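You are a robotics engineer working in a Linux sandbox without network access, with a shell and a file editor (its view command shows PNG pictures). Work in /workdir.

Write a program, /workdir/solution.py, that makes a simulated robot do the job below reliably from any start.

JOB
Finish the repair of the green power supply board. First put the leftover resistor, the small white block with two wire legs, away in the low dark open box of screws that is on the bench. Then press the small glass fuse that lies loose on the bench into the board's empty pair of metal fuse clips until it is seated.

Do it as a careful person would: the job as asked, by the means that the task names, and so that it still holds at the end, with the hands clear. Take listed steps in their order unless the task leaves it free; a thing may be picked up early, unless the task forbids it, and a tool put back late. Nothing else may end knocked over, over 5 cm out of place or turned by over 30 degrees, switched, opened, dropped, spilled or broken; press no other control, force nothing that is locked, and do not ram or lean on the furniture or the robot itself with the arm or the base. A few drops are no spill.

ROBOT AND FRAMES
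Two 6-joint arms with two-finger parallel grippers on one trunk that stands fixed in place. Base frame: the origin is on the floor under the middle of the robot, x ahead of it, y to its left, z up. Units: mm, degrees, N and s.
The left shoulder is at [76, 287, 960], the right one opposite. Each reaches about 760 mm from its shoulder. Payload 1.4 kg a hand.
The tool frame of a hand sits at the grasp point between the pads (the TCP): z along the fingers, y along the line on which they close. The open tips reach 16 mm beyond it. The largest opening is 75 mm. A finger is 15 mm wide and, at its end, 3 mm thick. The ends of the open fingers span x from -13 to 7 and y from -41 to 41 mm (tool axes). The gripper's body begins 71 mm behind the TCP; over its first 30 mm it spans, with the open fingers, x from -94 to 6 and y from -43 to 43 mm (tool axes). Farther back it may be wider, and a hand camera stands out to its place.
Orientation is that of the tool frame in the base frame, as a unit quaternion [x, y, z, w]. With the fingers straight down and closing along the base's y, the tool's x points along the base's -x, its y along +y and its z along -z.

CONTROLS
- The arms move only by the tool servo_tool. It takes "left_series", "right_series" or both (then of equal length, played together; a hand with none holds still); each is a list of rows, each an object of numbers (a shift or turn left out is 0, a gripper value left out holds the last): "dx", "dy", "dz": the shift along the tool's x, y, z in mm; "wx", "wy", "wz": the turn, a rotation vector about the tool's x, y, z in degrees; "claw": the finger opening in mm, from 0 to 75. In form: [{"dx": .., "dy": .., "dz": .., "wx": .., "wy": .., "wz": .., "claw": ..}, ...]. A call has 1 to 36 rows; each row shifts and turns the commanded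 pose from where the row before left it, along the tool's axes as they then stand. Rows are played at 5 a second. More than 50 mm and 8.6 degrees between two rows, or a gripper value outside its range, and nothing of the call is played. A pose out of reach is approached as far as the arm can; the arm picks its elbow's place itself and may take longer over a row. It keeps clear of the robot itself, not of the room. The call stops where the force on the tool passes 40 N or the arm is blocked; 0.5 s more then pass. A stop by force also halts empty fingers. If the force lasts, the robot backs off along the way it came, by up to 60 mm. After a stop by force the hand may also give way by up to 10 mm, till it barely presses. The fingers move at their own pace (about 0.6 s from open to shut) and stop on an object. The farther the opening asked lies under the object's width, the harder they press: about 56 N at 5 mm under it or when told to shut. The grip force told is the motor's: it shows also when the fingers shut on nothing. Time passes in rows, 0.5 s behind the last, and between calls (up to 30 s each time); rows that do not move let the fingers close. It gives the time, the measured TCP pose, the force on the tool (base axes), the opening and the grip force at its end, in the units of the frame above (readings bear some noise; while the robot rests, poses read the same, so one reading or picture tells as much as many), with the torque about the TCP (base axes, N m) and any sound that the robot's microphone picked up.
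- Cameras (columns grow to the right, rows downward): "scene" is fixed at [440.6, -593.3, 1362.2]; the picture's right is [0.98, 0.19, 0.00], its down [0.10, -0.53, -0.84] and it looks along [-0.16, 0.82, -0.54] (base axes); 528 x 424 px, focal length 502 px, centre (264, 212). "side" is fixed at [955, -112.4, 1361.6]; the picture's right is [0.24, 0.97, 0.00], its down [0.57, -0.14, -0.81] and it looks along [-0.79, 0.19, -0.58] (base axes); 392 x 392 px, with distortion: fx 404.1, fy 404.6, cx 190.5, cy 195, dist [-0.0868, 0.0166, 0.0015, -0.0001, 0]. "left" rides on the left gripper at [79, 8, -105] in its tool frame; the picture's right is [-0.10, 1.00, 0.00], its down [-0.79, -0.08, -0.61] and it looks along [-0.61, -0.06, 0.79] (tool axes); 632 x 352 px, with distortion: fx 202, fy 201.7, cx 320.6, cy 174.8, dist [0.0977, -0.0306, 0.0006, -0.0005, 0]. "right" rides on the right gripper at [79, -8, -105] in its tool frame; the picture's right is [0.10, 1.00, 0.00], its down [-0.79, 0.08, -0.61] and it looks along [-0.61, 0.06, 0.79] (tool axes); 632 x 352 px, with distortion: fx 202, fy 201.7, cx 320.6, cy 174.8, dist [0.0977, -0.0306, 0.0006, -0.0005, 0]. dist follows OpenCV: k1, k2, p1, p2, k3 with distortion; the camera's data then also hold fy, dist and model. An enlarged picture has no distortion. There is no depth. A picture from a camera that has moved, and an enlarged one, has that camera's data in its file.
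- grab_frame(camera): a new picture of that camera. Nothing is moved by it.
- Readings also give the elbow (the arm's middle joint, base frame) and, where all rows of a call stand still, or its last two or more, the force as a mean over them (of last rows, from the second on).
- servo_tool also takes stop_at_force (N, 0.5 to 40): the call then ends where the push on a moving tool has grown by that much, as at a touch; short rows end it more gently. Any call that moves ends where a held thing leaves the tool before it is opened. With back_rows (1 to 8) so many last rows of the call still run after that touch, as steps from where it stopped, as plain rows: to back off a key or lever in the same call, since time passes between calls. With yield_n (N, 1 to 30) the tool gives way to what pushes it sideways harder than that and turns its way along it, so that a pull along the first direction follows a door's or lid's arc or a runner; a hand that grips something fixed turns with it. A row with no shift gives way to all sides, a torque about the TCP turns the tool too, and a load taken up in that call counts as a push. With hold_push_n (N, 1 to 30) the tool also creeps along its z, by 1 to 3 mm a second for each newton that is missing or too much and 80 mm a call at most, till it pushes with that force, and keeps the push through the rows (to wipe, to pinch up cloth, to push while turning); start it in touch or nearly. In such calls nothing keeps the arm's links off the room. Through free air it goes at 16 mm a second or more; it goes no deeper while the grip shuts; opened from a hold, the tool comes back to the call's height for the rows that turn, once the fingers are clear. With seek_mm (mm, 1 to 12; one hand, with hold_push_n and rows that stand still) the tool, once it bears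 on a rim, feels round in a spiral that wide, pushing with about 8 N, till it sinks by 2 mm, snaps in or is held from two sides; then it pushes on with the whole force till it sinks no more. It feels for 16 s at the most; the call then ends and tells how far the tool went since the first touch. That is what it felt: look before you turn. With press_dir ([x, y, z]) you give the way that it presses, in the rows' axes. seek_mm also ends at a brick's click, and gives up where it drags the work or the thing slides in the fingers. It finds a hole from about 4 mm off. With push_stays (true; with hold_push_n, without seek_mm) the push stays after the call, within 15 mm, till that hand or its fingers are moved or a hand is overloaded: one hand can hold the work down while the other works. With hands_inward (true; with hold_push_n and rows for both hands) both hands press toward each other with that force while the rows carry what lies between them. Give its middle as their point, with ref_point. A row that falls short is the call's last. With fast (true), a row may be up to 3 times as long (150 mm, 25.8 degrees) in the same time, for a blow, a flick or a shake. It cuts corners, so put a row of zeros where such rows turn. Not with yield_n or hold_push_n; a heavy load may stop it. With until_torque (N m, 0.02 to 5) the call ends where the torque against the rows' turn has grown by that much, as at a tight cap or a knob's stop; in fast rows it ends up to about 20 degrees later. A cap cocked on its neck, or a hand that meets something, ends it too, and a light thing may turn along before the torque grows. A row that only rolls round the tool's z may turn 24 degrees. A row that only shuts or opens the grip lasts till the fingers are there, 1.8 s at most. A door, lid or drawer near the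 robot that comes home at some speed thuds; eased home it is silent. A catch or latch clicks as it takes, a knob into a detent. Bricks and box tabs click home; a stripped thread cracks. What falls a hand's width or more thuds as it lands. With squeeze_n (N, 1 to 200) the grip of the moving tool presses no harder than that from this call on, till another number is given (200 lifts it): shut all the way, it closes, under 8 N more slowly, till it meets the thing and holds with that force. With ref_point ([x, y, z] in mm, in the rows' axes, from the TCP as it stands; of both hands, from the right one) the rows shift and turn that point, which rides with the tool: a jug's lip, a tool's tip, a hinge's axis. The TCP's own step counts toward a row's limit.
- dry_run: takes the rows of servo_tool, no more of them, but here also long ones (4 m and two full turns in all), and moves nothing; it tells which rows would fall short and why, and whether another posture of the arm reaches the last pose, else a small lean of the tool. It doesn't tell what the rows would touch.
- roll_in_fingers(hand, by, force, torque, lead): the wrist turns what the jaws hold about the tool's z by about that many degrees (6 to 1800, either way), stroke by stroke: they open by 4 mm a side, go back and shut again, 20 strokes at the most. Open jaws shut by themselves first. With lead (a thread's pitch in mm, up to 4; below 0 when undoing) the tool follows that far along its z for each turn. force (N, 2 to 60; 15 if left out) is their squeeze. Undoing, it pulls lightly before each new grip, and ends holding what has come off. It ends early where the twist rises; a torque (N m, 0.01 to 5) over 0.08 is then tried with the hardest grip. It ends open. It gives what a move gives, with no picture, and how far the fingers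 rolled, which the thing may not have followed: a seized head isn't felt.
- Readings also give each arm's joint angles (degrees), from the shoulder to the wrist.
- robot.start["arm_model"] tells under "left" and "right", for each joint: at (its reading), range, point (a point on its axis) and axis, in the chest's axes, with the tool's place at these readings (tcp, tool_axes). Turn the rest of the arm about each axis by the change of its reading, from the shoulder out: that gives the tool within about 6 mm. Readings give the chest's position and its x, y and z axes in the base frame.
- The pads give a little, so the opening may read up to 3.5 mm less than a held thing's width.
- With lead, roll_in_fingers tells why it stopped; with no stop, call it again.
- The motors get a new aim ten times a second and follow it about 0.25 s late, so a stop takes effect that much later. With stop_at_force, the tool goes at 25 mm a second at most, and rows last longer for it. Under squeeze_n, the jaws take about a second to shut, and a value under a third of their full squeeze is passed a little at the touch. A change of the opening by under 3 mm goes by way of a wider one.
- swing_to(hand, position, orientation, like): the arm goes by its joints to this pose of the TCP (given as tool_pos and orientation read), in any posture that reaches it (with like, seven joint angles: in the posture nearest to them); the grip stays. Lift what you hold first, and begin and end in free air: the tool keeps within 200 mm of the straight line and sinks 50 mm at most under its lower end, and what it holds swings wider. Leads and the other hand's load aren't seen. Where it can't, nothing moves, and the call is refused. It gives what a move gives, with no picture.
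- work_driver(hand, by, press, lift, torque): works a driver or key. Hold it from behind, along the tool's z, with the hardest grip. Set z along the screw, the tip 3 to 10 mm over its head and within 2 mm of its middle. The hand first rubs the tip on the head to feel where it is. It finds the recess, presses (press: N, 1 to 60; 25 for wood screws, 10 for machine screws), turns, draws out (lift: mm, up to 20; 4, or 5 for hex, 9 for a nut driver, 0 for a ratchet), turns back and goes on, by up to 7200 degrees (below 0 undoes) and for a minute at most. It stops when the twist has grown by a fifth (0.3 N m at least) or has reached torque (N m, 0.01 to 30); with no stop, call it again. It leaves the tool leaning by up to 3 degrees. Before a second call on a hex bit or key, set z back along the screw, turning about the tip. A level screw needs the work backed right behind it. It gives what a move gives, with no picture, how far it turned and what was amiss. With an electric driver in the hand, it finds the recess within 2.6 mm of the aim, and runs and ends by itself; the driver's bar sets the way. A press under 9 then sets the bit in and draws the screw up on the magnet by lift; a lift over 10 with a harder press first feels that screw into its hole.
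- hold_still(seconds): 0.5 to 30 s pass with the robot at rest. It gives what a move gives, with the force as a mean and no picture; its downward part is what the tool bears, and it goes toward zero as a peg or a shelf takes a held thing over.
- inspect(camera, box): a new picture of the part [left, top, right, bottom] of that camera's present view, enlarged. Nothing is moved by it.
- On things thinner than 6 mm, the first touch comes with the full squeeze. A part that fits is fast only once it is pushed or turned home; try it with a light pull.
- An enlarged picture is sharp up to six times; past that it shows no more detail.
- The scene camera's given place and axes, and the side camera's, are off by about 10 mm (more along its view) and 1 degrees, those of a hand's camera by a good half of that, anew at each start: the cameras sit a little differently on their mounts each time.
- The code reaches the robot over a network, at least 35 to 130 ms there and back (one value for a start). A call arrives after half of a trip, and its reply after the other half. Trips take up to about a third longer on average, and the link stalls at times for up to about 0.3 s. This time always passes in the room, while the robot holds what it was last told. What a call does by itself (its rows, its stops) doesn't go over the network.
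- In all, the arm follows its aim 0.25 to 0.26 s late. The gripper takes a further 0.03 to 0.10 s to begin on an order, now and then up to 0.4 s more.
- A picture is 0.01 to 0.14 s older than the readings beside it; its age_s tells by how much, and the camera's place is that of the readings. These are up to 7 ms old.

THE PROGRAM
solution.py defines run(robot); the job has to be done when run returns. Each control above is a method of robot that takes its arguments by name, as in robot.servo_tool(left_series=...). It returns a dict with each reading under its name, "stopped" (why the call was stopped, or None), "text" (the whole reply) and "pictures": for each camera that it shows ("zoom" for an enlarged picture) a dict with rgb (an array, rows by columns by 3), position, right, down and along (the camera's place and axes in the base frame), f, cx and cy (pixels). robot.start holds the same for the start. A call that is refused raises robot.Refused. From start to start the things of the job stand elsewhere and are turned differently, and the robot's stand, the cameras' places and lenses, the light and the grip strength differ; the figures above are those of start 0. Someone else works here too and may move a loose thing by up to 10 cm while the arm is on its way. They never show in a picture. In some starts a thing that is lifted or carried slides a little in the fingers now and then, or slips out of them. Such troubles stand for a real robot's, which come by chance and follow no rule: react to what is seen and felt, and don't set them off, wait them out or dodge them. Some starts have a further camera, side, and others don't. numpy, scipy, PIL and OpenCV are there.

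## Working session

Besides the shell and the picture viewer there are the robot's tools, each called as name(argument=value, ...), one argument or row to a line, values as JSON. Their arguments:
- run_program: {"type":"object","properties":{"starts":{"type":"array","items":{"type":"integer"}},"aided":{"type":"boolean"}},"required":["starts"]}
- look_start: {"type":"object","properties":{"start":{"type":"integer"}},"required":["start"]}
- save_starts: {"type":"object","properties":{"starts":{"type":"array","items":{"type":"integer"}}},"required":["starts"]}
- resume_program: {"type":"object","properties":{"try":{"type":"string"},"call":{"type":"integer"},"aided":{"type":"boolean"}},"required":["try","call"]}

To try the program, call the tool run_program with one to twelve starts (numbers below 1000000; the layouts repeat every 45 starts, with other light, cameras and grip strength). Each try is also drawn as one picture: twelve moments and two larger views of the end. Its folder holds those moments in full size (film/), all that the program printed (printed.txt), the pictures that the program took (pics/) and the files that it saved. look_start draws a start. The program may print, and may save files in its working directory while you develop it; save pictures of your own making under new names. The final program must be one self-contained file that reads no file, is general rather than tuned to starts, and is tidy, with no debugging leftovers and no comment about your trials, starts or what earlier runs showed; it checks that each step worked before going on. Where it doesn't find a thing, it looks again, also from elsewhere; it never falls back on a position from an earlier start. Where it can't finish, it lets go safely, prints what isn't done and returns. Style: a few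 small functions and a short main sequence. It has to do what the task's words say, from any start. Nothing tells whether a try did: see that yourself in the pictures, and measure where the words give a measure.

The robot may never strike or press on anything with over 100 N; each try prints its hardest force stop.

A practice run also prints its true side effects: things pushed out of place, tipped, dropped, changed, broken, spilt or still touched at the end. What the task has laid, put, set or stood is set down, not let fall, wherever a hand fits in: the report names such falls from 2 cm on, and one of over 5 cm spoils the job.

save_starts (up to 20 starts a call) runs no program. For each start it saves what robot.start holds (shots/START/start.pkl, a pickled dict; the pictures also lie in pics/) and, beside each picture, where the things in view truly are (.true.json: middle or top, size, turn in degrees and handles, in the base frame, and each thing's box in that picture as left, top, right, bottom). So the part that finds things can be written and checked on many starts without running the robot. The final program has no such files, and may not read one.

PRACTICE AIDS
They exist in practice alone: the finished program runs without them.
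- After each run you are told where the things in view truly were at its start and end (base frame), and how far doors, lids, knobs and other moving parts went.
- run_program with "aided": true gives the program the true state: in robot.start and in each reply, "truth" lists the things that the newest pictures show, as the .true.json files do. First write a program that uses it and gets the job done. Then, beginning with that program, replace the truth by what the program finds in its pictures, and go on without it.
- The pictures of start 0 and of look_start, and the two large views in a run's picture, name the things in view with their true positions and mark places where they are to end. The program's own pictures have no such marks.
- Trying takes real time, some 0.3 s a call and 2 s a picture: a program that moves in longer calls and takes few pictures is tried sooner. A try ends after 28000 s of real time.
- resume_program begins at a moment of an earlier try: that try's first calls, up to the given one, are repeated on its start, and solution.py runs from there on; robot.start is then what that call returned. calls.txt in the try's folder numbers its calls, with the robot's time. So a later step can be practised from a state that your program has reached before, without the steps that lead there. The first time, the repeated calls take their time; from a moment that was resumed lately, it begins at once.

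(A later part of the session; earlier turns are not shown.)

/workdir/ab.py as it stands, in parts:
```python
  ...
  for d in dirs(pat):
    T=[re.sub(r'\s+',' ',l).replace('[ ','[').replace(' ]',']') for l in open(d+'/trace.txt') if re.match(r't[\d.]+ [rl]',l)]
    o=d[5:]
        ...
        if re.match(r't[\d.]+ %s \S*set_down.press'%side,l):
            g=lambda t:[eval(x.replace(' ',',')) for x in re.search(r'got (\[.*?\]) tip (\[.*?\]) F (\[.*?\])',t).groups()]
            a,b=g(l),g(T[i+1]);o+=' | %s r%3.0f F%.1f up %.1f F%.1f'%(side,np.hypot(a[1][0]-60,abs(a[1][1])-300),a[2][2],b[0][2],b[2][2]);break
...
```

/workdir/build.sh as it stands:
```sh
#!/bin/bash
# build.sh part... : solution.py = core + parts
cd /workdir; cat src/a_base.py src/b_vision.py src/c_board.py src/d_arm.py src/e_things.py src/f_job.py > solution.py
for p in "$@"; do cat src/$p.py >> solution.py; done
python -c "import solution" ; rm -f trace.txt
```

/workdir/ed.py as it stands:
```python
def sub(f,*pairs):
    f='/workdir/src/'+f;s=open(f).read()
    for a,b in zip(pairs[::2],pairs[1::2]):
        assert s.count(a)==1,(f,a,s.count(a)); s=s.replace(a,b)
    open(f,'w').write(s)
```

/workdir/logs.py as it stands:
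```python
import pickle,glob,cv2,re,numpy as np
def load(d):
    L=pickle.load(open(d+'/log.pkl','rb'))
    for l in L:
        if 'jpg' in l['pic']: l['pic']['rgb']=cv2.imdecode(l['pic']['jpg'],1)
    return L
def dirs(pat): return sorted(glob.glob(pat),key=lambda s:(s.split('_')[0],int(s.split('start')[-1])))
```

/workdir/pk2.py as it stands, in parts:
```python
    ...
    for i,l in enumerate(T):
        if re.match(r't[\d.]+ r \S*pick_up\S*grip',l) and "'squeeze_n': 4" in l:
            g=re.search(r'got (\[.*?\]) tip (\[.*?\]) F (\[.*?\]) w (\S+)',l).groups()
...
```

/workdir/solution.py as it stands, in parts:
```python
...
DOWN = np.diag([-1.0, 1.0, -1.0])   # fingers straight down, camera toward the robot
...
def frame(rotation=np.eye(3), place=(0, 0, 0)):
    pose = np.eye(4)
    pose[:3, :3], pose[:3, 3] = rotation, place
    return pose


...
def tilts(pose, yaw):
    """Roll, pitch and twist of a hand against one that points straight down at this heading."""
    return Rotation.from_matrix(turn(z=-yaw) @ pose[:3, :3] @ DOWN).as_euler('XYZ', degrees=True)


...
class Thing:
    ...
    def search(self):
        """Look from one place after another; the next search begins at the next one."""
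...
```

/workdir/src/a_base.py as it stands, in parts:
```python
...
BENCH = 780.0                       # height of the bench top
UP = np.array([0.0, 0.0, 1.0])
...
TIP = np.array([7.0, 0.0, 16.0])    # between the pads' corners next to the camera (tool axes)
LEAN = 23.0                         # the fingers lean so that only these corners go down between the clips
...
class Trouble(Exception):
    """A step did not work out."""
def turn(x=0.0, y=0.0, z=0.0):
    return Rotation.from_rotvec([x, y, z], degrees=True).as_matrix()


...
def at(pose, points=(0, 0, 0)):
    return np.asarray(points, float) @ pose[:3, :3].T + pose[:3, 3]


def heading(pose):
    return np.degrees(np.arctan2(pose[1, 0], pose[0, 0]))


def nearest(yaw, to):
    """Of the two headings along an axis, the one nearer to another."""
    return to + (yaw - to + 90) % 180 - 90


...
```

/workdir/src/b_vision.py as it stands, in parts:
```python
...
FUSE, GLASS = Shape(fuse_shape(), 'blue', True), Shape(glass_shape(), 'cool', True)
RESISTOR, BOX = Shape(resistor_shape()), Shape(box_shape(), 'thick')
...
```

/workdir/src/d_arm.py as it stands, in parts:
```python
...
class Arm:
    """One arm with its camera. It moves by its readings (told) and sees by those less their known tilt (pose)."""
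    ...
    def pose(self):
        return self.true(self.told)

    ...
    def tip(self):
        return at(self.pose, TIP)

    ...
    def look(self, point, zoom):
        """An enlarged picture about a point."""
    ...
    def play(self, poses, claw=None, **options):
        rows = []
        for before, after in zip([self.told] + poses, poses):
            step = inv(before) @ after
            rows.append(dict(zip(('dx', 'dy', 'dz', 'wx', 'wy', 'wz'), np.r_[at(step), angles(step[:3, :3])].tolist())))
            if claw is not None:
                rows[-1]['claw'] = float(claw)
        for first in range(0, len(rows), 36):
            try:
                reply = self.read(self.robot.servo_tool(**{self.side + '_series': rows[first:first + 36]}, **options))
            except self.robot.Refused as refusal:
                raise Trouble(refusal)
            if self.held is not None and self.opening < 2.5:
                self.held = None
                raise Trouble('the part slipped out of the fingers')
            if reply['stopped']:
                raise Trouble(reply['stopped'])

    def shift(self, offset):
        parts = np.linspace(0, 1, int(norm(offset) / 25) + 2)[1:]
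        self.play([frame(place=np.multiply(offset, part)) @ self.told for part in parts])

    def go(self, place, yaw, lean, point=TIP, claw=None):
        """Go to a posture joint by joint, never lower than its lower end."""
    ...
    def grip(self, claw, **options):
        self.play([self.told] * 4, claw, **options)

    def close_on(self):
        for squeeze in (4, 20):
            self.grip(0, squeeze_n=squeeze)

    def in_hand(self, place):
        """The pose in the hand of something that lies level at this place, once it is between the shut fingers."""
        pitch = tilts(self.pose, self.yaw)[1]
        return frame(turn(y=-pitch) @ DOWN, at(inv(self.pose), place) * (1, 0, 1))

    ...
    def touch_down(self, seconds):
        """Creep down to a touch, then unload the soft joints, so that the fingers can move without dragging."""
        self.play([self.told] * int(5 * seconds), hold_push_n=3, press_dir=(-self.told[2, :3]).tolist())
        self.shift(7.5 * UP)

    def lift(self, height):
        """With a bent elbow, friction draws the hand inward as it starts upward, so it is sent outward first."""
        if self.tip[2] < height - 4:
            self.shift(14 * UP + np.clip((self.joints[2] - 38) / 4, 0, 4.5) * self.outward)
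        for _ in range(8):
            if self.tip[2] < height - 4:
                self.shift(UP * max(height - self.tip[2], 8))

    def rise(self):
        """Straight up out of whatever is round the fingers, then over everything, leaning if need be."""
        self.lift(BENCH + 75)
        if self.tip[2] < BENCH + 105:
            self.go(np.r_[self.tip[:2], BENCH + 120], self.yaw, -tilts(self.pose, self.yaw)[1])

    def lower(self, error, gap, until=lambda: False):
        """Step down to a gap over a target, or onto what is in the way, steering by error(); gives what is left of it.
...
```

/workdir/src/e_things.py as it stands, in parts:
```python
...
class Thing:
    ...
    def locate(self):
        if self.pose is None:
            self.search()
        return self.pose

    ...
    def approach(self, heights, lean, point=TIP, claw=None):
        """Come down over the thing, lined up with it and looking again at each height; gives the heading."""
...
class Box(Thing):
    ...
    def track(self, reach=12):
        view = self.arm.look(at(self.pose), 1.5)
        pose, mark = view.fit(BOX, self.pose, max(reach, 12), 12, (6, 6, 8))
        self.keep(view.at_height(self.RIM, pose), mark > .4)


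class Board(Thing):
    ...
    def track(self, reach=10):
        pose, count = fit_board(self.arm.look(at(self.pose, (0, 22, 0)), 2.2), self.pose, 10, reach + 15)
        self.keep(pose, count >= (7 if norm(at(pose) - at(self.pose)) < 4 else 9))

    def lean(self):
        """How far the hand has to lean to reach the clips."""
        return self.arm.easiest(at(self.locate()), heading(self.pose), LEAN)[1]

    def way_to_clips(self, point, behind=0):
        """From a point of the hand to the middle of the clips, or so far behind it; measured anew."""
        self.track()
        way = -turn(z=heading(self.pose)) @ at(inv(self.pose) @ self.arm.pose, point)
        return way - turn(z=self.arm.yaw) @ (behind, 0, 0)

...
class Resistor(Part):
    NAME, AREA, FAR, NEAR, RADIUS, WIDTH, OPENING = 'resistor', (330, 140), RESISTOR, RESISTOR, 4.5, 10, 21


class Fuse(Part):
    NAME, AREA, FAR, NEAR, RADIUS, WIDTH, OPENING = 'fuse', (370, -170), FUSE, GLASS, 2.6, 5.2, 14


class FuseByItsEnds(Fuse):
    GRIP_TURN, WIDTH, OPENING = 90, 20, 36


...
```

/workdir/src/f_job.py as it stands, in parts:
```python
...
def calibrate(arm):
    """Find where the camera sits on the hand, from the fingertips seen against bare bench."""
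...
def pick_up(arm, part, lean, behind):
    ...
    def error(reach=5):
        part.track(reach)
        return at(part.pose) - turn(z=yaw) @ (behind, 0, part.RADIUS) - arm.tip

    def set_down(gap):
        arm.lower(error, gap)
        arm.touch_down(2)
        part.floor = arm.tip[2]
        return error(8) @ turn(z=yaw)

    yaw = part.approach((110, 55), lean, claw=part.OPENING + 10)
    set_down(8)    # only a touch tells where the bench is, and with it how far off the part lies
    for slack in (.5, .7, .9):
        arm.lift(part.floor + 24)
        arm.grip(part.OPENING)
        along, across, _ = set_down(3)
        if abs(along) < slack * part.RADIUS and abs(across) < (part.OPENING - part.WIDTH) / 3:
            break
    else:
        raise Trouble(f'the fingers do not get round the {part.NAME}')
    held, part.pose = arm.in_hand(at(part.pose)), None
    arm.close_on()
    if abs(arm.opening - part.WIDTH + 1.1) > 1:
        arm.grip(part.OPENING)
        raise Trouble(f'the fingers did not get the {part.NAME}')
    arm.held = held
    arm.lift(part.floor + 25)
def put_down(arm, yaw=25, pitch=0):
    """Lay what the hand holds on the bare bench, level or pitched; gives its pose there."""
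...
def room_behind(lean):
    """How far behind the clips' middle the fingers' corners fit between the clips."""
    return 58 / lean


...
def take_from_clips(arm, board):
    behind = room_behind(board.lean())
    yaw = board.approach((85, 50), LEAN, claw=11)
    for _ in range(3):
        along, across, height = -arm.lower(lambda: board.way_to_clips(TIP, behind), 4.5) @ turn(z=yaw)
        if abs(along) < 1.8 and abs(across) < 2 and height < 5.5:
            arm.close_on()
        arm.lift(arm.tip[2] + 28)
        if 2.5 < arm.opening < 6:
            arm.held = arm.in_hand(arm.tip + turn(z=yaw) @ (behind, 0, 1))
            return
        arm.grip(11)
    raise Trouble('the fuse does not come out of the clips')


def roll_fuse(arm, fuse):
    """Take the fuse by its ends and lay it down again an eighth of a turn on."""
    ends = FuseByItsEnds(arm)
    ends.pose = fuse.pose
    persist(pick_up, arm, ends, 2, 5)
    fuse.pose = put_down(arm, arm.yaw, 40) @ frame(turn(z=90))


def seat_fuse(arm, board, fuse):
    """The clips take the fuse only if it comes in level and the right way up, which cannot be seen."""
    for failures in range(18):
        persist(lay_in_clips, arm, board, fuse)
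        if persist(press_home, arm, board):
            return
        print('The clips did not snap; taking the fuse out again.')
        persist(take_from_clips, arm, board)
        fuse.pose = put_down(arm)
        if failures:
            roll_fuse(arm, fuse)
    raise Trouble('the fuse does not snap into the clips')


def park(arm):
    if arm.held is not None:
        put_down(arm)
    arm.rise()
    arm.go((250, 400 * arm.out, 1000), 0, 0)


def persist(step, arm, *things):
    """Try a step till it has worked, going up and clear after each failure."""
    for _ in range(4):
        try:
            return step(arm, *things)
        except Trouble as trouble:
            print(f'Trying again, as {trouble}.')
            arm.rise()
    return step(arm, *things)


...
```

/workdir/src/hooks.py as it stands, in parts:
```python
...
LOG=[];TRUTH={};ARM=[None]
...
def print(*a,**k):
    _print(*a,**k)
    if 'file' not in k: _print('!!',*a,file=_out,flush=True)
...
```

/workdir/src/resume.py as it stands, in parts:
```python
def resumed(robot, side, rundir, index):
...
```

View /workdir/v/a.png

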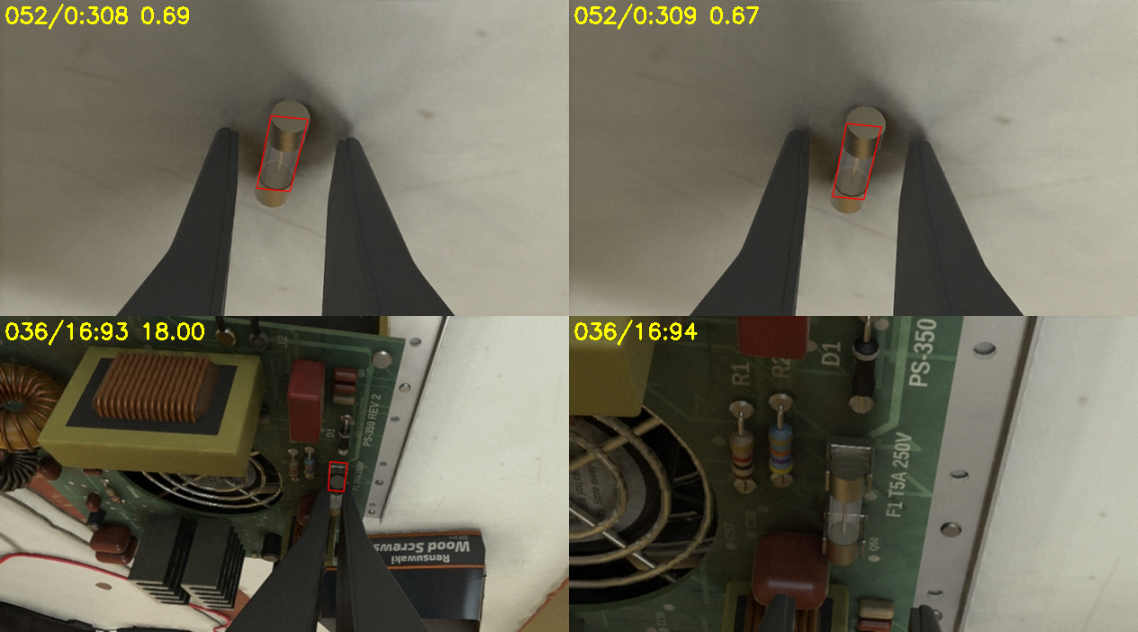

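```bash
cd /workdir; cat > src/x10.py <<'EOF'

def tf():
    t=TRUTH.get('glass fuse');return t and (t['centre'],t['yaw'],t['tilt'])
def _run(robot):
    L,A=Arm(robot,'left'),Arm(robot,'right')
    for arm in (L,A):
        if arm.pose[2,3]<950: arm.shift((-60,0,70))
    park(L);calibrate(A);Board(A).locate();F=Fuse(A);rs=np.random.default_rng(1);out=open('res.txt','w')
    def error(reach=5):
        F.track(reach);return at(F.pose)-turn(z=yaw)@(3,off,F.RADIUS)-A.tip
    def press(): A.play([A.told]*8,hold_push_n=3,press_dir=(-A.told[2,:3]).tolist())
    off=0;yaw=F.approach((110,55),23,claw=24);A.lower(error,8);A.touch_down(2);F.floor=A.tip[2];error(8)
    for k in range(24):
      try:
        del LOG[:-1]
        ease,sq=[(7.5,4),(7.5,1.5),(0,1.5),(7.5,1)][k%4];off=1.5*(-1)**(k//4)
        A.lift(F.floor+20);A.grip(14,squeeze_n=20);F.track(8);yaw=nearest(heading(F.pose),yaw)
        if abs(yaw-A.yaw)>5: A.go(A.tip+10*UP,yaw,23)
        A.lower(error,3);press()
        if ease: A.shift(ease*UP)
        F.floor=A.tip[2];e=error(8)@turn(z=yaw);a=tf();p=A.tip;t=A.reply['clock']
        A.grip(0,squeeze_n=sq);dt=A.reply['clock']-t;w=A.opening;A.grip(0,squeeze_n=20);walk=(A.tip-p)@turn(z=yaw)
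        A.look(A.tip,6);b=tf();w2=A.opening
        A.grip(14);A.look(A.tip,6);c=tf()
        print('R',ease,sq,'off %.1f along %.1f'%(e[1]+off,e[0]),'walk %.1f %.1f'%(walk[1],walk[2]),'dt %.1f'%dt,w,w2,'tilt',a[2],b[2],c[2],file=out,flush=True)
      except Trouble as e:
        print('T',e,file=out,flush=True);F.floor=BENCH;yaw=F.approach((110,55),23,claw=24);A.lower(error,8);A.touch_down(2);F.floor=A.tip[2]
    A.rise()
EOF
./build.sh hooks x10
```

```text
(no output)
```

run_program(
  starts=[0,1,2,5,7,16],
  aided=true,
)

```text
start 0: the program ran to its end; ended at 479 s after 758 calls; force stops 0; side effects: none; picture: runs/053_start0/film.png
truly, at the start (base frame, mm): power resistor middle [359.0, 149.0, 784.0], turned 105.0 degrees; box of wood screws middle [457.0, 226.0, 806.0], turned -160.0 degrees; power supply board middle [459.0, -29.0, 813.0], turned 40.0 degrees; fan rotor middle [455.0, -25.0, 797.0], turned to -0.0 degrees (shut 0.0, open 360.0); glass fuse middle [440.0, -180.0, 783.0], turned -90.0 degrees; board wire middle [563.0, -7.0, 792.0]; board wire middle [565.0, -16.0, 792.0]
truly, at the end (base frame, mm): power resistor middle [359.0, 149.0, 784.0], turned 105.0 degrees; box of wood screws middle [457.0, 226.0, 806.0], turned -160.0 degrees; power supply board middle [459.0, -29.0, 813.0], turned 40.0 degrees; glass fuse middle [397.0, -181.0, 783.0], turned -90.0 degrees; fan rotor middle [455.0, -25.0, 797.0], turned to -0.0 degrees (shut 0.0, open 360.0); board wire middle [565.0, -16.0, 792.0]; board wire middle [563.0, -7.0, 792.0]; right bench drawer middle [531.0, -375.0, 666.0], slid to 0.0 (shut 0.0, open 300.0); air gun hose middle [727.0, -106.0, 811.0]; iron cord middle [752.0, -211.0,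 788.0]
truly, parts that move: fan rotor turns from 0 (shut) to 360 (open) degrees: -0 at the start, -0 to -0 on the way, -0 at the end; right bench drawer slides from 0 (shut) to 300 (open) mm: 0 at the start, 0 to 0 on the way, 0 at the end; air flow knob turns from 0 (shut) to 270 (open) degrees: 135 at the start, 135 to 135 on the way, 135 at the end; iron heat knob turns from 0 (shut) to 270 (open) degrees: 0 at the start, 0 to 0 on the way, 0 at the end

start 1: the program ran to its end; ended at 517 s after 828 calls; force stops 0; side effects: none; picture: runs/053_start1/film.png
truly, at the start (base frame, mm): power resistor middle [424.0, 61.0, 784.0], turned 142.0 degrees; box of wood screws middle [579.0, 188.0, 806.0], turned -82.0 degrees; power supply board middle [587.0, -22.0, 813.0], turned 55.0 degrees; glass fuse middle [490.0, -180.0, 783.0], turned -90.0 degrees; fan rotor middle [582.0, -18.0, 797.0], turned to -0.0 degrees (shut 0.0, open 360.0)
truly, at the end (base frame, mm): power resistor middle [424.0, 61.0, 784.0], turned 142.0 degrees; box of wood screws middle [579.0, 188.0, 806.0], turned -82.0 degrees; power supply board middle [587.0, -22.0, 813.0], turned 55.0 degrees; glass fuse middle [454.0, -179.0, 783.0], turned -90.0 degrees; fan rotor middle [582.0, -18.0, 797.0], turned to -0.0 degrees (shut 0.0, open 360.0); board wire middle [684.0, 21.0, 790.0]; board wire middle [680.0, 29.0, 790.0]; right bench drawer middle [581.0, -375.0, 666.0], slid to 0.0 (shut 0.0, open 300.0); air gun hose middle [777.0, -106.0, 811.0]; iron cord middle [802.0, -211.0, 788.0]
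truly, parts that move: fan rotor turns from 0 (shut) to 360 (open) degrees: -0 at the start, -0 to -0 on the way, -0 at the end; right bench drawer slides from 0 (shut) to 300 (open) mm: 0 at the start, 0 to 0 on the way, 0 at the end; air flow knob turns from 0 (shut) to 270 (open) degrees: 135 at the start, 135 to 135 on the way, 135 at the end; iron heat knob turns from 0 (shut) to 270 (open) degrees: 0 at the start, 0 to 0 on the way, 0 at the end; air heat knob turns from 0 (shut) to 270 (open) degrees: 0 at the start, 0 to 0 on the way, 0 at the end

start 2: the program ran to its end; ended at 554 s after 747 calls; force stops 0; side effects: none; picture: runs/053_start2/film.png
truly, at the start (base frame, mm): power resistor middle [306.0, 55.0, 784.0], turned 178.0 degrees; box of wood screws middle [408.0, 285.0, 806.0], turned 94.0 degrees; power supply board middle [485.0, 24.0, 813.0], turned 32.0 degrees; glass fuse middle [390.0, -130.0, 783.0], turned -90.0 degrees; fan rotor middle [482.0, 29.0, 797.0], turned to -0.0 degrees (shut 0.0, open 360.0); board wire middle [590.0, 34.0, 790.0]; board wire middle [593.0, 25.0, 790.0]
truly, at the end (base frame, mm): power resistor middle [306.0, 55.0, 784.0], turned 178.0 degrees; box of wood screws middle [408.0, 285.0, 806.0], turned 94.0 degrees; power supply board middle [485.0, 24.0, 813.0], turned 32.0 degrees; glass fuse middle [359.0, -135.0, 783.0], turned -87.0 degrees; fan rotor middle [482.0, 29.0, 797.0], turned to -0.0 degrees (shut 0.0, open 360.0); board wire middle [593.0, 25.0, 790.0]; board wire middle [590.0, 34.0, 790.0]; right bench drawer middle [481.0, -325.0, 666.0], slid to 0.0 (shut 0.0, open 300.0); air gun hose middle [677.0, -56.0, 811.0]; iron cord middle [702.0, -161.0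, 788.0]; left bench drawer middle [481.0, 385.0, 666.0], slid to 0.0 (shut 0.0, open 300.0)
truly, parts that move: fan rotor turns from 0 (shut) to 360 (open) degrees: -0 at the start, -0 to -0 on the way, -0 at the end; left bench drawer slides from 0 (shut) to 300 (open) mm: 0 at the start, 0 to 0 on the way, 0 at the end; right bench drawer slides from 0 (shut) to 300 (open) mm: 0 at the start, 0 to 0 on the way, 0 at the end; air heat knob turns from 0 (shut) to 270 (open) degrees: 0 at the start, 0 to 0 on the way, 0 at the end; air flow knob turns from 0 (shut) to 270 (open) degrees: 135 at the start, 135 to 135 on the way, 135 at the end; iron heat knob turns from 0 (shut) to 270 (open) degrees: 0 at the start, 0 to 0 on the way, 0 at the end

start 5: the program ran to its end; ended at 555 s after 784 calls; force stops 0; side effects: none; picture: runs/053_start5/film.png
truly, at the start (base frame, mm): power resistor middle [366.0, 280.0, 784.0], turned 81.0 degrees; box of wood screws middle [506.0, 357.0, 806.0], turned -170.0 degrees; power supply board middle [454.0, 4.0, 813.0], turned -18.0 degrees; fan rotor middle [456.0, 10.0, 797.0], turned to -0.0 degrees (shut 0.0, open 360.0); board wire middle [522.0, -79.0, 792.0]; board wire middle [529.0, -72.0, 792.0]; left bench drawer middle [531.0, 385.0, 666.0], slid to 0.0 (shut 0.0, open 300.0)
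truly, at the end (base frame, mm): power resistor middle [366.0, 280.0, 784.0], turned 81.0 degrees; box of wood screws middle [506.0, 357.0, 806.0], turned -170.0 degrees; power supply board middle [454.0, 4.0, 813.0], turned -18.0 degrees; glass fuse middle [394.0, -131.0, 783.0], turned -89.0 degrees; board wire middle [522.0, -79.0, 792.0]; board wire middle [529.0, -72.0, 792.0]; fan rotor middle [456.0, 10.0, 797.0], turned to -0.0 degrees (shut 0.0, open 360.0); right bench drawer middle [531.0, -325.0, 666.0], slid to 0.0 (shut 0.0, open 300.0); air gun hose middle [727.0, -56.0, 811.0]; iron cord middle [752.0, -161.0, 788.0]; charging plug middle [719.0, -348.0, 784.0], turned -165.0 degrees; left bench drawer middle [531.0, 385.0, 666.0], slid to 0.0 (shut 0.0, open 300.0)
truly, parts that move: fan rotor turns from 0 (shut) to 360 (open) degrees: -0 at the start, -0 to -0 on the way, -0 at the end; left bench drawer slides from 0 (shut) to 300 (open) mm: 0 at the start, 0 to 0 on the way, 0 at the end; right bench drawer slides from 0 (shut) to 300 (open) mm: 0 at the start, 0 to 0 on the way, 0 at the end; iron heat knob turns from 0 (shut) to 270 (open) degrees: 0 at the start, 0 to 0 on the way, 0 at the end; air flow knob turns from 0 (shut) to 270 (open) degrees: 135 at the start, 135 to 135 on the way, 135 at the end; air heat knob turns from 0 (shut) to 270 (open) degrees: 0 at the start, 0 to 0 on the way, 0 at the end

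start 7: the program ran to its end; ended at 492 s after 732 calls; force stops 0; side effects: none; picture: runs/053_start7/film.png
truly, at the start (base frame, mm): power resistor middle [325.0, 159.0, 784.0], turned -170.0 degrees; box of wood screws middle [365.0, 267.0, 806.0], turned 169.0 degrees; power supply board middle [475.0, -9.0, 813.0], turned 112.0 degrees; fan rotor middle [469.0, -11.0, 797.0], turned to -0.0 degrees (shut 0.0, open 360.0); board wire middle [485.0, 97.0, 792.0]; board wire middle [494.0, 96.0, 792.0]; left bench drawer middle [481.0, 335.0, 666.0], slid to 0.0 (shut 0.0, open 300.0)
truly, at the end (base frame, mm): power resistor middle [325.0, 159.0, 784.0], turned -170.0 degrees; box of wood screws middle [365.0, 267.0, 806.0], turned 169.0 degrees; power supply board middle [475.0, -9.0, 813.0], turned 112.0 degrees; glass fuse middle [339.0, -181.0, 783.0], turned -89.0 degrees; fan rotor middle [469.0, -11.0, 797.0], turned to -0.0 degrees (shut 0.0, open 360.0); board wire middle [485.0, 97.0, 792.0]; board wire middle [494.0, 96.0, 792.0]; right bench drawer middle [481.0, -375.0, 666.0], slid to 0.0 (shut 0.0, open 300.0); air gun hose middle [677.0, -106.0, 811.0]; iron cord middle [702.0, -211.0, 788.0]; charging plug middle [669.0, -398.0, 784.0], turned -165.0 degrees; left bench drawer middle [481.0, 335.0, 666.0], slid to 0.0 (shut 0.0, open 300.0)
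truly, parts that move: fan rotor turns from 0 (shut) to 360 (open) degrees: -0 at the start, -0 to -0 on the way, -0 at the end; left bench drawer slides from 0 (shut) to 300 (open) mm: 0 at the start, 0 to 0 on the way, 0 at the end; right bench drawer slides from 0 (shut) to 300 (open) mm: 0 at the start, 0 to 0 on the way, 0 at the end; air heat knob turns from 0 (shut) to 270 (open) degrees: 0 at the start, 0 to 0 on the way, 0 at the end; air flow knob turns from 0 (shut) to 270 (open) degrees: 135 at the start, 135 to 135 on the way, 135 at the end

start 16: the program ran to its end; ended at 498 s after 750 calls; force stops 0; side effects: none; picture: runs/053_start16/film.png
truly, at the start (base frame, mm): power resistor middle [312.0, 196.0, 784.0], turned -143.0 degrees; box of wood screws middle [423.0, 159.0, 806.0], turned -175.0 degrees; power supply board middle [488.0, 12.0, 813.0], turned -103.0 degrees; board wire middle [412.0, -64.0, 792.0]; board wire middle [419.0, -70.0, 792.0]; fan rotor middle [494.0, 10.0, 797.0], turned to -0.0 degrees (shut 0.0, open 360.0)
truly, at the end (base frame, mm): power resistor middle [312.0, 196.0, 784.0], turned -143.0 degrees; box of wood screws middle [423.0, 159.0, 806.0], turned -175.0 degrees; power supply board middle [488.0, 12.0, 813.0], turned -103.0 degrees; glass fuse middle [359.0, -132.0, 783.0], turned -90.0 degrees; board wire middle [419.0, -70.0, 792.0]; board wire middle [412.0, -64.0, 792.0]; fan rotor middle [494.0, 10.0, 797.0], turned to -0.0 degrees (shut 0.0, open 360.0); right bench drawer middle [481.0, -325.0, 666.0], slid to 0.0 (shut 0.0, open 300.0); air gun hose middle [677.0, -56.0, 811.0]; iron cord middle [702.0, -161.0, 788.0]; charging plug middle [669.0, -348.0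, 784.0], turned -165.0 degrees; left bench drawer middle [481.0, 385.0, 666.0], slid to 0.0 (shut 0.0, open 300.0)
truly, parts that move: fan rotor turns from 0 (shut) to 360 (open) degrees: -0 at the start, -0 to -0 on the way, -0 at the end; left bench drawer slides from 0 (shut) to 300 (open) mm: 0 at the start, 0 to 0 on the way, 0 at the end; right bench drawer slides from 0 (shut) to 300 (open) mm: 0 at the start, 0 to 0 on the way, 0 at the end; air heat knob turns from 0 (shut) to 270 (open) degrees: 0 at the start, 0 to 0 on the way, 0 at the end; air flow knob turns from 0 (shut) to 270 (open) degrees: 135 at the start, 135 to 135 on the way, 135 at the end; iron heat knob turns from 0 (shut) to 270 (open) degrees: 0 at the start, 0 to 0 on the way, 0 at the end
```

```bash
cd /workdir; cat > st.py <<'EOF'
import sys,glob,collections,numpy as np
S=collections.defaultdict(list)
for f in sorted(glob.glob(sys.argv[1]+'/res.txt')):
    for l in open(f):
        w=l.split()
        if w[0]!='R': print(f,l.strip()[:100]);continue
        a,b,c=map(int,w[-3:]);bad=abs(a-b)>20;rel=abs(b-c)>20
        S[w[1],w[2]].append((bad,rel,abs(float(w[8])),float(w[11]),abs(a-b)))
        if bad or rel or float(w[13])<3: print(f[5:-8],l.strip())
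for k,v in S.items(): v=np.array(v);print(k,len(v),'rolled',v[:,0].sum(),'release',v[:,1].sum(),'walk %.1f dt %.1f dtilt %.1f'%tuple(v[:,2:].mean(0)))
EOF
python st.py 'runs/053_*'
```

```text
053_start0 R 7.5 1 off -1.7 along -1.6 walk -0.2 -0.0 dt 2.6 4.8 4.2 tilt 0 46 45
053_start0 R 0 1.5 off -1.8 along -1.5 walk 4.3 -0.7 dt 2.1 5.3 4.2 tilt 45 93 90
053_start0 R 7.5 1 off -1.7 along -1.6 walk 0.4 -0.1 dt 3.3 4.8 4.2 tilt 90 138 135
053_start1 R 7.5 1 off -1.3 along -1.9 walk 2.3 -0.2 dt 2.7 4.8 4.2 tilt 0 3 45
053_start1 R 7.5 4 off -1.1 along -0.7 walk 1.5 -0.2 dt 2.2 4.8 4.2 tilt 45 90 90
053_start1 R 0 1.5 off -1.8 along -0.2 walk 3.8 -0.1 dt 2.1 4.8 4.5 tilt 90 90 135
053_start1 R 0 1.5 off -2.3 along -0.7 walk 4.2 -0.0 dt 2.3 4.8 4.5 tilt 135 90 90
053_start2 R 7.5 4 off -1.7 along 0.6 walk 1.5 -0.6 dt 2.3 4.8 4.4 tilt 0 24 90
053_start2 R 7.5 1 off -1.8 along -1.1 walk 0.7 -0.6 dt 2.3 4.8 4.4 tilt 90 134 135
053_start2 R 7.5 1.5 off 2.1 along 0.2 walk 2.3 -0.4 dt 2.8 4.8 4.6 tilt 135 153 180
053_start2 R 7.5 4 off -1.8 along -0.4 walk 3.9 -0.3 dt 2.1 4.8 4.4 tilt 175 164 90
053_start2 R 0 1.5 off -1.3 along 0.2 walk 5.1 -0.6 dt 2.3 5.3 4.1 tilt 90 90 45
053_start2 R 7.5 4 off -2.7 along -0.5 walk 0.2 -0.2 dt 2.5 4.6 4.4 tilt 45 2 0
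053_start5 R 7.5 1.5 off -3.0 along -1.7 walk 0.5 -0.0 dt 2.1 4.8 4.2 tilt 0 48 45
053_start5 R 7.5 1 off -2.5 along -0.7 walk -0.3 0.2 dt 2.3 4.8 4.2 tilt 45 94 90
053_start7 R 0 1.5 off -1.1 along -0.3 walk 3.3 -0.3 dt 2.7 4.6 4.2 tilt 0 0 45
053_start7 R 7.5 4 off -2.3 along 0.2 walk 1.8 -0.2 dt 1.9 4.6 4.2 tilt 0 82 90
053_start7 R 0 1.5 off -1.0 along -0.2 walk 2.1 -0.1 dt 1.9 5.0 4.2 tilt 90 134 135
('7.5', '4') 36 rolled 4.0 release 2.0 walk 1.2 dt 2.2 dtilt 7.7
('7.5', '1.5') 36 rolled 1.0 release 1.0 walk 1.4 dt 2.3 dtilt 3.5
('0', '1.5') 36 rolled 3.0 release 3.0 walk 4.0 dt 2.3 dtilt 5.2
('7.5', '1') 36 rolled 4.0 release 1.0 walk 1.4 dt 2.4 dtilt 6.9
```

```bash
cd /workdir; cat > st2.py <<'EOF'
import sys,glob,collections,numpy as np
rows=[]
for f in sorted(glob.glob(sys.argv[1]+'/res.txt')):
    R=[l.split() for l in open(f) if l[0]=='R']
    v=np.array([[float(w[i]) for i in (1,2,4,6,8,9,-3,-2,-1)] for w in R]);rows.append(v)
    print(f[5:-8],'walk noease',np.round(v[v[:,0]==0,4],1),'ease mean %.1f'%v[v[:,0]>0,4].mean())
v=np.vstack(rows);bad=abs(v[:,6]-v[:,8])>20
for lo,hi in((-9,-2),(-2,-1.4),(-1.4,-.7),(-.7,.7),(.7,1.4),(1.4,2),(2,9)):
    m=(v[:,2]>lo)&(v[:,2]<=hi);print(lo,hi,'ease',bad[m&(v[:,0]>0)].sum(),(m&(v[:,0]>0)).sum(),'noease',bad[m&(v[:,0]==0)].sum(),(m&(v[:,0]==0)).sum(), 'walk %.1f'%v[m&(v[:,0]>0),4].mean() if m.any() else '')
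EOF
python st2.py 'runs/053_*'
```

```text
053_start0 walk noease [ 4.   4.   4.2  4.2 -3.8  4.3] ease mean 0.8
053_start1 walk noease [4.  3.7 3.9 3.8 4.2 4.2] ease mean 0.9
053_start16 walk noease [4.5 3.7 4.  3.1 4.  2.9] ease mean 1.0
053_start2 walk noease [5.2 5.1 5.1 5.1 5.2 5.2] ease mean 2.1
053_start5 walk noease [4.8 4.7 5.1 4.4 4.9 4.4] ease mean 1.3
053_start7 walk noease [2.  3.3 2.2 1.8 2.2 2.1] ease mean 1.7
-9 -2 ease 4 23 noease 1 6 walk 0.9
-2 -1.4 ease 5 17 noease 2 3 walk 1.3
-1.4 -0.7 ease 2 10 noease 3 9 walk 1.4
-0.7 0.7 ease 0 13 noease 0 2 walk 0.6
0.7 1.4 ease 0 14 noease 0 8 walk 1.6
1.4 2 ease 0 21 noease 0 7 walk 1.8
2 9 ease 1 10 noease 0 1 walk 1.3
```

```bash
cd /workdir; cat > pk3.py <<'EOF'
import re,sys,numpy as np,pickle
from logs import dirs
from solution import *
for pat in sys.argv[1:]:
  for d in dirs(pat):
    T=[re.sub(r'\s+',' ',l).replace('[ ','[').replace(' ]',']') for l in open(d+'/trace.txt')];L=pickle.load(open(d+'/log.pkl','rb'));o=d[5:]
    for i,l in enumerate(T):
        if re.match(r't[\d.]+ . \S*pick_up\S*grip',l) and "'squeeze_n': 4" in l:
            g=np.array(eval(re.search(r'got (\[.*?\])',l)[1].replace(' ',',')))
            k=int([t for t in T[:i] if t.startswith(' look')][-1].split()[1]);P=L[k]['pose'];yaw=heading(P@frame(DOWN));s=1 if L[k]['cam']=='left' else -1
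            sw=np.degrees(np.arctan2(P[1,3]-300*s,P[0,3]-60))
            o+=' | %s rel %4.0f walk_y %4.1f roll %4.1f'%(L[k]['cam'][0],(yaw-sw+180)%360-180,(g@turn(z=yaw))[1],tilts(P,yaw)[0])
    print(o)
EOF
python pk3.py 'runs/035_*' 'runs/036_*' 'runs/050_*' 'runs/052_*' | cut -c1-330
```

```text
035_start1 | l rel   -4 walk_y -1.8 roll  0.5 | r rel   72 walk_y  3.2 roll -0.0
035_start2 | l rel   47 walk_y -3.5 roll -0.6 | r rel   64 walk_y  4.4 roll -1.1
035_start3 | l rel   34 walk_y  3.3 roll -0.6 | r rel   66 walk_y  2.5 roll -0.3
035_start4 | l rel   11 walk_y -0.2 roll  0.1 | r rel   77 walk_y  4.6 roll -1.2
035_start23 | l rel  -28 walk_y -3.6 roll  0.2 | r rel   74 walk_y  4.6 roll -1.7
035_start25 | l rel  -11 walk_y  2.1 roll  0.0 | r rel   78 walk_y  2.7 roll -1.4
035_start28 | l rel  -47 walk_y  0.9 roll  1.0 | r rel   81 walk_y -0.2 roll  0.2
035_start34 | l rel  -42 walk_y  1.5 roll  0.2 | r rel   70 walk_y  3.6 roll -1.1
036_start1 | l rel   -4 walk_y -2.7 roll  0.4 | r rel   72 walk_y  3.0 roll -0.3
036_start13 | l rel  -59 walk_y -3.5 roll  0.0 | r rel   75 walk_y  1.0 roll -0.7
036_start14 | l rel   87 walk_y  2.1 roll -1.1 | r rel   75 walk_y  0.6 roll -0.5
036_start15 | l rel  -66 walk_y  4.2 roll -0.1 | r rel   68 walk_y  2.2 roll -0.2
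036_start16 | l rel   62 walk_y  5.5 roll -0.8 | r rel   60 walk_y  3.8 roll -1.3
036_start17 | l rel  -89 walk_y  5.1 roll  0.1 | r rel   68 walk_y -1.7 roll -0.1
036_start18 | l rel   54 walk_y  0.4 roll -0.0 | r rel   74 walk_y  2.8 roll -0.9
036_start19 | l rel   58 walk_y -1.8 roll -1.1 | r rel   73 walk_y -1.2 roll -0.1
036_start20 | l rel   63 walk_y  2.3 roll -0.1 | r rel   74 walk_y  2.2 roll -0.6
036_start21 | l rel   85 walk_y -5.1 roll -1.4 | r rel   75 walk_y -1.4 roll -1.1
036_start22 | l rel   33 walk_y  4.5 roll -0.5 | r rel   83 walk_y  2.2 roll -1.3
036_start24 | l rel  -85 walk_y -1.5 roll  0.4 | r rel   76 walk_y  4.0 roll -1.4
050_start0 | l rel  -43 walk_y -4.5 roll  0.7 | r rel   72 walk_y -2.7 roll -1.4 | r rel   66 walk_y  3.4 roll -1.5
050_start1 | l rel   -4 walk_y -2.4 roll  0.4 | r rel   72 walk_y  3.1 roll -0.3
050_start5 | l rel   88 walk_y -2.1 roll -1.1 | r rel   62 walk_y  4.2 roll -0.3
050_start6 | l rel   -3 walk_y  2.0 roll  0.0 | r rel   75 walk_y  2.2 roll -1.6
050_start7 | l rel   39 walk_y -3.6 roll -0.5 | r rel   73 walk_y  2.6 roll -1.2
050_start8 | l rel   86 walk_y -1.8 roll -0.4 | r rel   72 walk_y -1.0 roll -1.7
050_start9 | l rel  -91 walk_y -4.5 roll  0.3 | r rel   77 walk_y  1.3 roll -1.0
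050_start10 | l rel   28 walk_y  1.3 roll -0.3 | r rel   65 walk_y  1.1 roll -0.4
050_start11 | l rel  -58 walk_y -4.3 roll  1.1 | r rel   74 walk_y -5.0 roll -1.0
050_start12 | l rel  -78 walk_y -0.2 roll  0.3 | r rel   76 walk_y -0.0 roll -1.3
050_start16 | l rel   61 walk_y  5.1 roll -0.5 | r rel   61 walk_y  3.8 roll -1.2
050_start26 | l rel   31 walk_y  3.6 roll -0.5 | r rel   77 walk_y  1.3 roll -1.5
052_start0 | r rel  -47 walk_y -1.0 roll  0.1 | r rel   46 walk_y  0.3 roll -0.2 | r rel  -48 walk_y -0.4 roll -0.2 | r rel   43 walk_y  0.2 roll -0.1 | r rel  -48 walk_y -0.3 roll -0.3 | r rel   47 walk_y  0.8 roll -0.4 | r rel  -46 walk_y -2.1 roll  0.1 | r rel   47 walk_y  0.6 roll  0.0
```

```bash
cd /workdir; python - <<'EOF'
import ed
ed.sub('d_arm.py',
'''            if self.held is not None and self.opening < 2.5:
                self.held = None
                raise Trouble('the part slipped out of the fingers')
            if reply['stopped']:
''','''            if self.held is not None and (self.opening < 2.5 or 'left the tool' in reply['text']):
                self.held = None
                raise Trouble('the part slipped out of the fingers')
            if reply['stopped']:
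''')
ed.sub('e_things.py',
"NAME, AREA, FAR, NEAR, RADIUS, WIDTH, OPENING = 'resistor', (330, 140), RESISTOR, RESISTOR, 4.5, 10, 21","NAME, AREA, FAR, NEAR = 'resistor', (330, 140), RESISTOR, RESISTOR\n    RADIUS, WIDTH, OPENING, PLAY = 4.5, 10, 21, 2",
"NAME, AREA, FAR, NEAR, RADIUS, WIDTH, OPENING = 'fuse', (370, -170), FUSE, GLASS, 2.6, 5.2, 14","NAME, AREA, FAR, NEAR = 'fuse', (370, -170), FUSE, GLASS\n    RADIUS, WIDTH, OPENING, PLAY = 2.6, 5.2, 14, .9",
"GRIP_TURN, WIDTH, OPENING = 90, 20, 36","GRIP_TURN, WIDTH, OPENING, PLAY = 90, 20, 36, 2.5")
ed.sub('f_job.py',
"(behind, 0, part.RADIUS) - arm.tip","(behind, drag, part.RADIUS) - arm.tip",
'''    yaw = part.approach((110, 55), lean, claw=part.OPENING + 10)
    set_down(8)    # only a touch tells where the bench is, and with it how far off the part lies
    for slack in (.5, .7, .9):
        arm.lift(part.floor + 24)
        arm.grip(part.OPENING)
        along, across, _ = set_down(3)
        if abs(along) < slack * part.RADIUS and abs(across) < (part.OPENING - part.WIDTH) / 3:
            break
''','''    yaw, drag = part.approach((110, 55), lean, claw=part.OPENING + 10), 0
    if abs(set_down(8)[1]) < 2:    # a first touch tells where the bench is and how closing fingers drag the hand aside
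        before = arm.tip
        arm.grip(part.OPENING)
        drag = np.clip((arm.tip - before) @ turn(z=yaw)[:, 1], -1.2, 1.2)
    for slack in (1, 1, 1.2, 1.4, 1.7, 2):
        arm.lift(part.floor + 24)
        arm.grip(part.OPENING)
        along, across, _ = set_down(3)
        if abs(along) < slack * part.RADIUS / 2 and abs(across) < slack * part.PLAY:
            break
''',
'''    behind = room_behind(board.lean())
    yaw = board.approach((85, 50), LEAN, claw=11)
    for _ in range(3):
        along, across, height = -arm.lower(lambda: board.way_to_clips(TIP, behind), 4.5) @ turn(z=yaw)
        if abs(along) < 1.8 and abs(across) < 2 and height < 5.5:
            arm.close_on()
        arm.lift(arm.tip[2] + 28)
        if 2.5 < arm.opening < 6:
            arm.held = arm.in_hand(arm.tip + turn(z=yaw) @ (behind, 0, 1))
            return
        arm.grip(11)
''','''    """The fingers lean more for this, so that they reach under the fuse's middle and still miss the clips."""
    yaw = board.approach((85, 50), 33, claw=11)
    for _ in range(5):
        along, across, height = -arm.lower(lambda: board.way_to_clips(TIP, 2), 4.6) @ turn(z=yaw)
        if abs(along) < 1.5 and abs(across) < 1.5 and height < 4.6:
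            arm.close_on()
            if 2.5 < arm.opening < 5.3:
                arm.held = arm.in_hand(arm.tip + turn(z=yaw) @ (2, 0, 1.5))
                return arm.lift(arm.tip[2] + 28)
            arm.grip(11)
        arm.lift(arm.tip[2] + 28)
''',
'''        persist(take_from_clips, arm, board)
        fuse.pose = put_down(arm)
        if failures:
            roll_fuse(arm, fuse)
''','''        with suppress(Trouble):    # a fuse that has got away is looked for on the bench
            persist(take_from_clips, arm, board, tries=2)
            fuse.pose = put_down(arm)
            if failures:
                roll_fuse(arm, fuse)
''',
'''    ends.pose = fuse.pose
''','''    ends.pose, fuse.pose = fuse.pose, None
''',
'''def persist(step, arm, *things):
    """Try a step till it has worked, going up and clear after each failure."""
    for _ in range(4):''','''def persist(step, arm, *things, tries=5):
    """Try a step till it has worked, going up and clear after each failure."""
    for _ in range(tries - 1):''',
'''            print(f'Trying again, as {trouble}.')
            arm.rise()
''','''            print(f'Trying again, as {trouble}.')
        with suppress(Trouble):
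            arm.rise()
''')
EOF
sed -n '/^def take_from/,/^def park/p' src/f_job.py
```

```text
def take_from_clips(arm, board):
    """The fingers lean more for this, so that they reach under the fuse's middle and still miss the clips."""
    yaw = board.approach((85, 50), 33, claw=11)
    for _ in range(5):
        along, across, height = -arm.lower(lambda: board.way_to_clips(TIP, 2), 4.6) @ turn(z=yaw)
        if abs(along) < 1.5 and abs(across) < 1.5 and height < 4.6:
            arm.close_on()
            if 2.5 < arm.opening < 5.3:
                arm.held = arm.in_hand(arm.tip + turn(z=yaw) @ (2, 0, 1.5))
                return arm.lift(arm.tip[2] + 28)
            arm.grip(11)
        arm.lift(arm.tip[2] + 28)
    raise Trouble('the fuse does not come out of the clips')


def roll_fuse(arm, fuse):
    """Take the fuse by its ends and lay it down again an eighth of a turn on."""
    ends = FuseByItsEnds(arm)
    ends.pose, fuse.pose = fuse.pose, None
    persist(pick_up, arm, ends, 2, 5)
    fuse.pose = put_down(arm, arm.yaw, 40) @ frame(turn(z=90))


def seat_fuse(arm, board, fuse):
    """The clips take the fuse only if it comes in level and the right way up, which cannot be seen."""
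    for failures in range(18):
        persist(lay_in_clips, arm, board, fuse)
        if persist(press_home, arm, board):
            return
        print('The clips did not snap; taking the fuse out again.')
        with suppress(Trouble):    # a fuse that has got away is looked for on the bench
            persist(take_from_clips, arm, board, tries=2)
            fuse.pose = put_down(arm)
            if failures:
                roll_fuse(arm, fuse)
    raise Trouble('the fuse does not snap into the clips')


def park(arm):
```

```bash
cd /workdir; python - <<'EOF'
import ed
ed.sub('f_job.py',", tries=2)",")",", *things, tries=5):",", *things):","range(tries - 1)","range(4)")
EOF
cat > src/x9.py <<'EOF'

def _run(robot):
    A,B=resumed(robot,'right','050_start0',153);A.held=None;F=Fuse(A);o=open('res.txt','w')
    def show(k,p=None): A.look(A.tip if p is None else p,3);print(k,tf(),TRUTH['power supply board']['centre'],A.reply['clock'],file=o,flush=True)
    show('start')
    for k in range(10):
        persist(take_from_clips,A,B);show('taken')
        F.pose=put_down(A);show('put',at(F.pose))
        roll_fuse(A,F);show('rolled',at(F.pose))
        persist(lay_in_clips,A,B,F);show('laid',at(B.pose))
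        s=persist(press_home,A,B);show('pressed %s'%s,at(B.pose))
        if s: break
    park(A)
EOF
./build.sh hooks resume x9
```

```text
(no output)
```

resume_program(
  try="050_start0",
  call=347,
  aided=true,
)

```text
start 0: the program ran to its end; ended at 1295 s after 1491 calls; force stops 0; side effects: none; picture: runs/054_start0/film.png
truly, at the start (base frame, mm): power resistor middle [359.0, 149.0, 784.0], turned 105.0 degrees; box of wood screws middle [457.0, 226.0, 806.0], turned -160.0 degrees; power supply board middle [459.0, -29.0, 813.0], turned 40.0 degrees; fan rotor middle [455.0, -25.0, 797.0], turned to -0.0 degrees (shut 0.0, open 360.0); glass fuse middle [440.0, -180.0, 783.0], turned -90.0 degrees; board wire middle [563.0, -7.0, 792.0]; board wire middle [565.0, -16.0, 792.0]
truly, at the end (base frame, mm): box of wood screws middle [457.0, 226.0, 806.0], turned -160.0 degrees; power supply board middle [459.0, -29.0, 813.0], turned 39.0 degrees; right bench drawer middle [531.0, -375.0, 666.0], slid to 0.0 (shut 0.0, open 300.0)
truly, parts that move: fan rotor turns from 0 (shut) to 360 (open) degrees: -0 at the start, -0 to 0.5 on the way, 0.5 at the end; air heat knob turns from 0 (shut) to 270 (open) degrees: 0 at the start, 0 to 0 on the way, 0 at the end; air flow knob turns from 0 (shut) to 270 (open) degrees: 135 at the start, 135 to 135 on the way, 135 at the end; air switch turns from -12 (shut) to 12 (open) degrees: -12 at the start, -12 to -12 on the way, -12 at the end; iron heat knob turns from 0 (shut) to 270 (open) degrees: 0 at the start, 0 to 0 on the way, 0 at the end; iron switch turns from -12 (shut) to 12 (open) degrees: -12 at the start, -12 to -12 on the way, -12 at the end; right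 bench drawer slides from 0 (shut) to 300 (open) mm: 0 at the start, 0 to 0 on the way, 0 at the end; alcohol spray bottle trigger turns from 0 (shut) to 20 (open) degrees: -0 at the start, -0 to -0 on the way, -0 at the end
```

```bash
cd /workdir; cat runs/054_start0/res.txt; python pk3.py 'runs/054_*' | tr '|' '\n' | tr '\n' ' ' | cut -c1-900
```

```text
start ([501.0, -51.0, 819.0], -140.0, 90) [459.0, -29.0, 813.0] 240.1
taken ([501.0, -51.0, 850.0], -141.0, 89) [459.0, -29.0, 813.0] 313.5
put ([450.0, -421.0, 783.0], -153.0, 90) [459.0, -29.0, 813.0] 328.3
rolled ([444.0, -432.0, 783.0], -153.0, 135) [459.0, -29.0, 813.0] 387.2
laid ([498.0, -54.0, 819.0], -141.0, 135) [459.0, -29.0, 813.0] 456.5
pressed False ([499.0, -53.0, 819.0], -141.0, 135) [459.0, -29.0, 813.0] 485.7
taken ([498.0, -54.0, 847.0], -142.0, 136) [459.0, -29.0, 813.0] 542.8
put ([447.0, -422.0, 783.0], -154.0, 135) [459.0, -29.0, 813.0] 557.4
rolled ([442.0, -429.0, 783.0], -153.0, 135) [459.0, -29.0, 813.0] 613.9
laid ([500.0, -53.0, 819.0], -142.0, 135) [459.0, -29.0, 813.0] 678.8
pressed False ([501.0, -52.0, 819.0], -141.0, 134) [459.0, -29.0, 813.0] 708.3
taken ([500.0, -53.0, 846.0], -142.0, 138) [459.0, -29.0, 813.0] 727.9
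put ([450.0, -422.0, 783.0], -153.0, 135) [459.0, -29.0, 813.0] 742.1
rolled ([442.0, -429.0, 783.0], -154.0, 90) [459.0, -29.0, 813.0] 800.6
laid ([498.0, -54.0, 819.0], -141.0, 90) [459.0, -29.0, 813.0] 865.4
pressed False ([498.0, -55.0, 819.0], -141.0, 90) [459.0, -29.0, 813.0] 894.7
taken ([496.0, -56.0, 848.0], -142.0, 91) [459.0, -29.0, 813.0] 913.8
put ([446.0, -422.0, 783.0], -155.0, 90) [459.0, -29.0, 813.0] 928.3
rolled ([442.0, -432.0, 783.0], -155.0, 45) [459.0, -29.0, 813.0] 986.5
laid ([499.0, -54.0, 819.0], -141.0, 45) [459.0, -29.0, 813.0] 1054.7
pressed False ([499.0, -53.0, 819.0], -141.0, 45) [459.0, -29.0, 813.0] 1084.9
taken ([500.0, -53.0, 849.0], -142.0, 44) [459.0, -29.0, 813.0] 1138.5
put ([446.0, -422.0, 783.0], -153.0, 45) [459.0, -29.0, 813.0] 1153.0
rolled ([443.0, -432.0, 783.0], -154.0, 0) [459.0, -29.0, 813.0] 1209.9
laid ([499.0, -54.0, 819.0], -141.0, 0) [459.0, -29.0, 813.0] 1275.5
pressed True ([498.0, -55.0, 819.0], -141.0, 0) [459.0, -29.0, 813.0] 1290.2
054_start0   r rel  -46 walk_y  0.1 roll -0.2   r rel   45 walk_y  1.2 roll -0.2   r rel  -47 walk_y -0.4 roll -0.1   r rel   44 walk_y -0.4 roll  0.1   r rel  -47 walk_y -1.5 roll  0.0   r rel   44 walk_y  0.3 roll -0.0   r rel  -48 walk_y -0.6 roll  0.1   r rel   43 walk_y  0.3 roll -0.1   r rel  -47 walk_y -1.9 roll  0.1   r rel   44 walk_y -0.2 roll  0.1 
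```

```bash
cd /workdir; rm -rf old3; cp -r src old3; ./build.sh hooks
```

```text
(no output)
```

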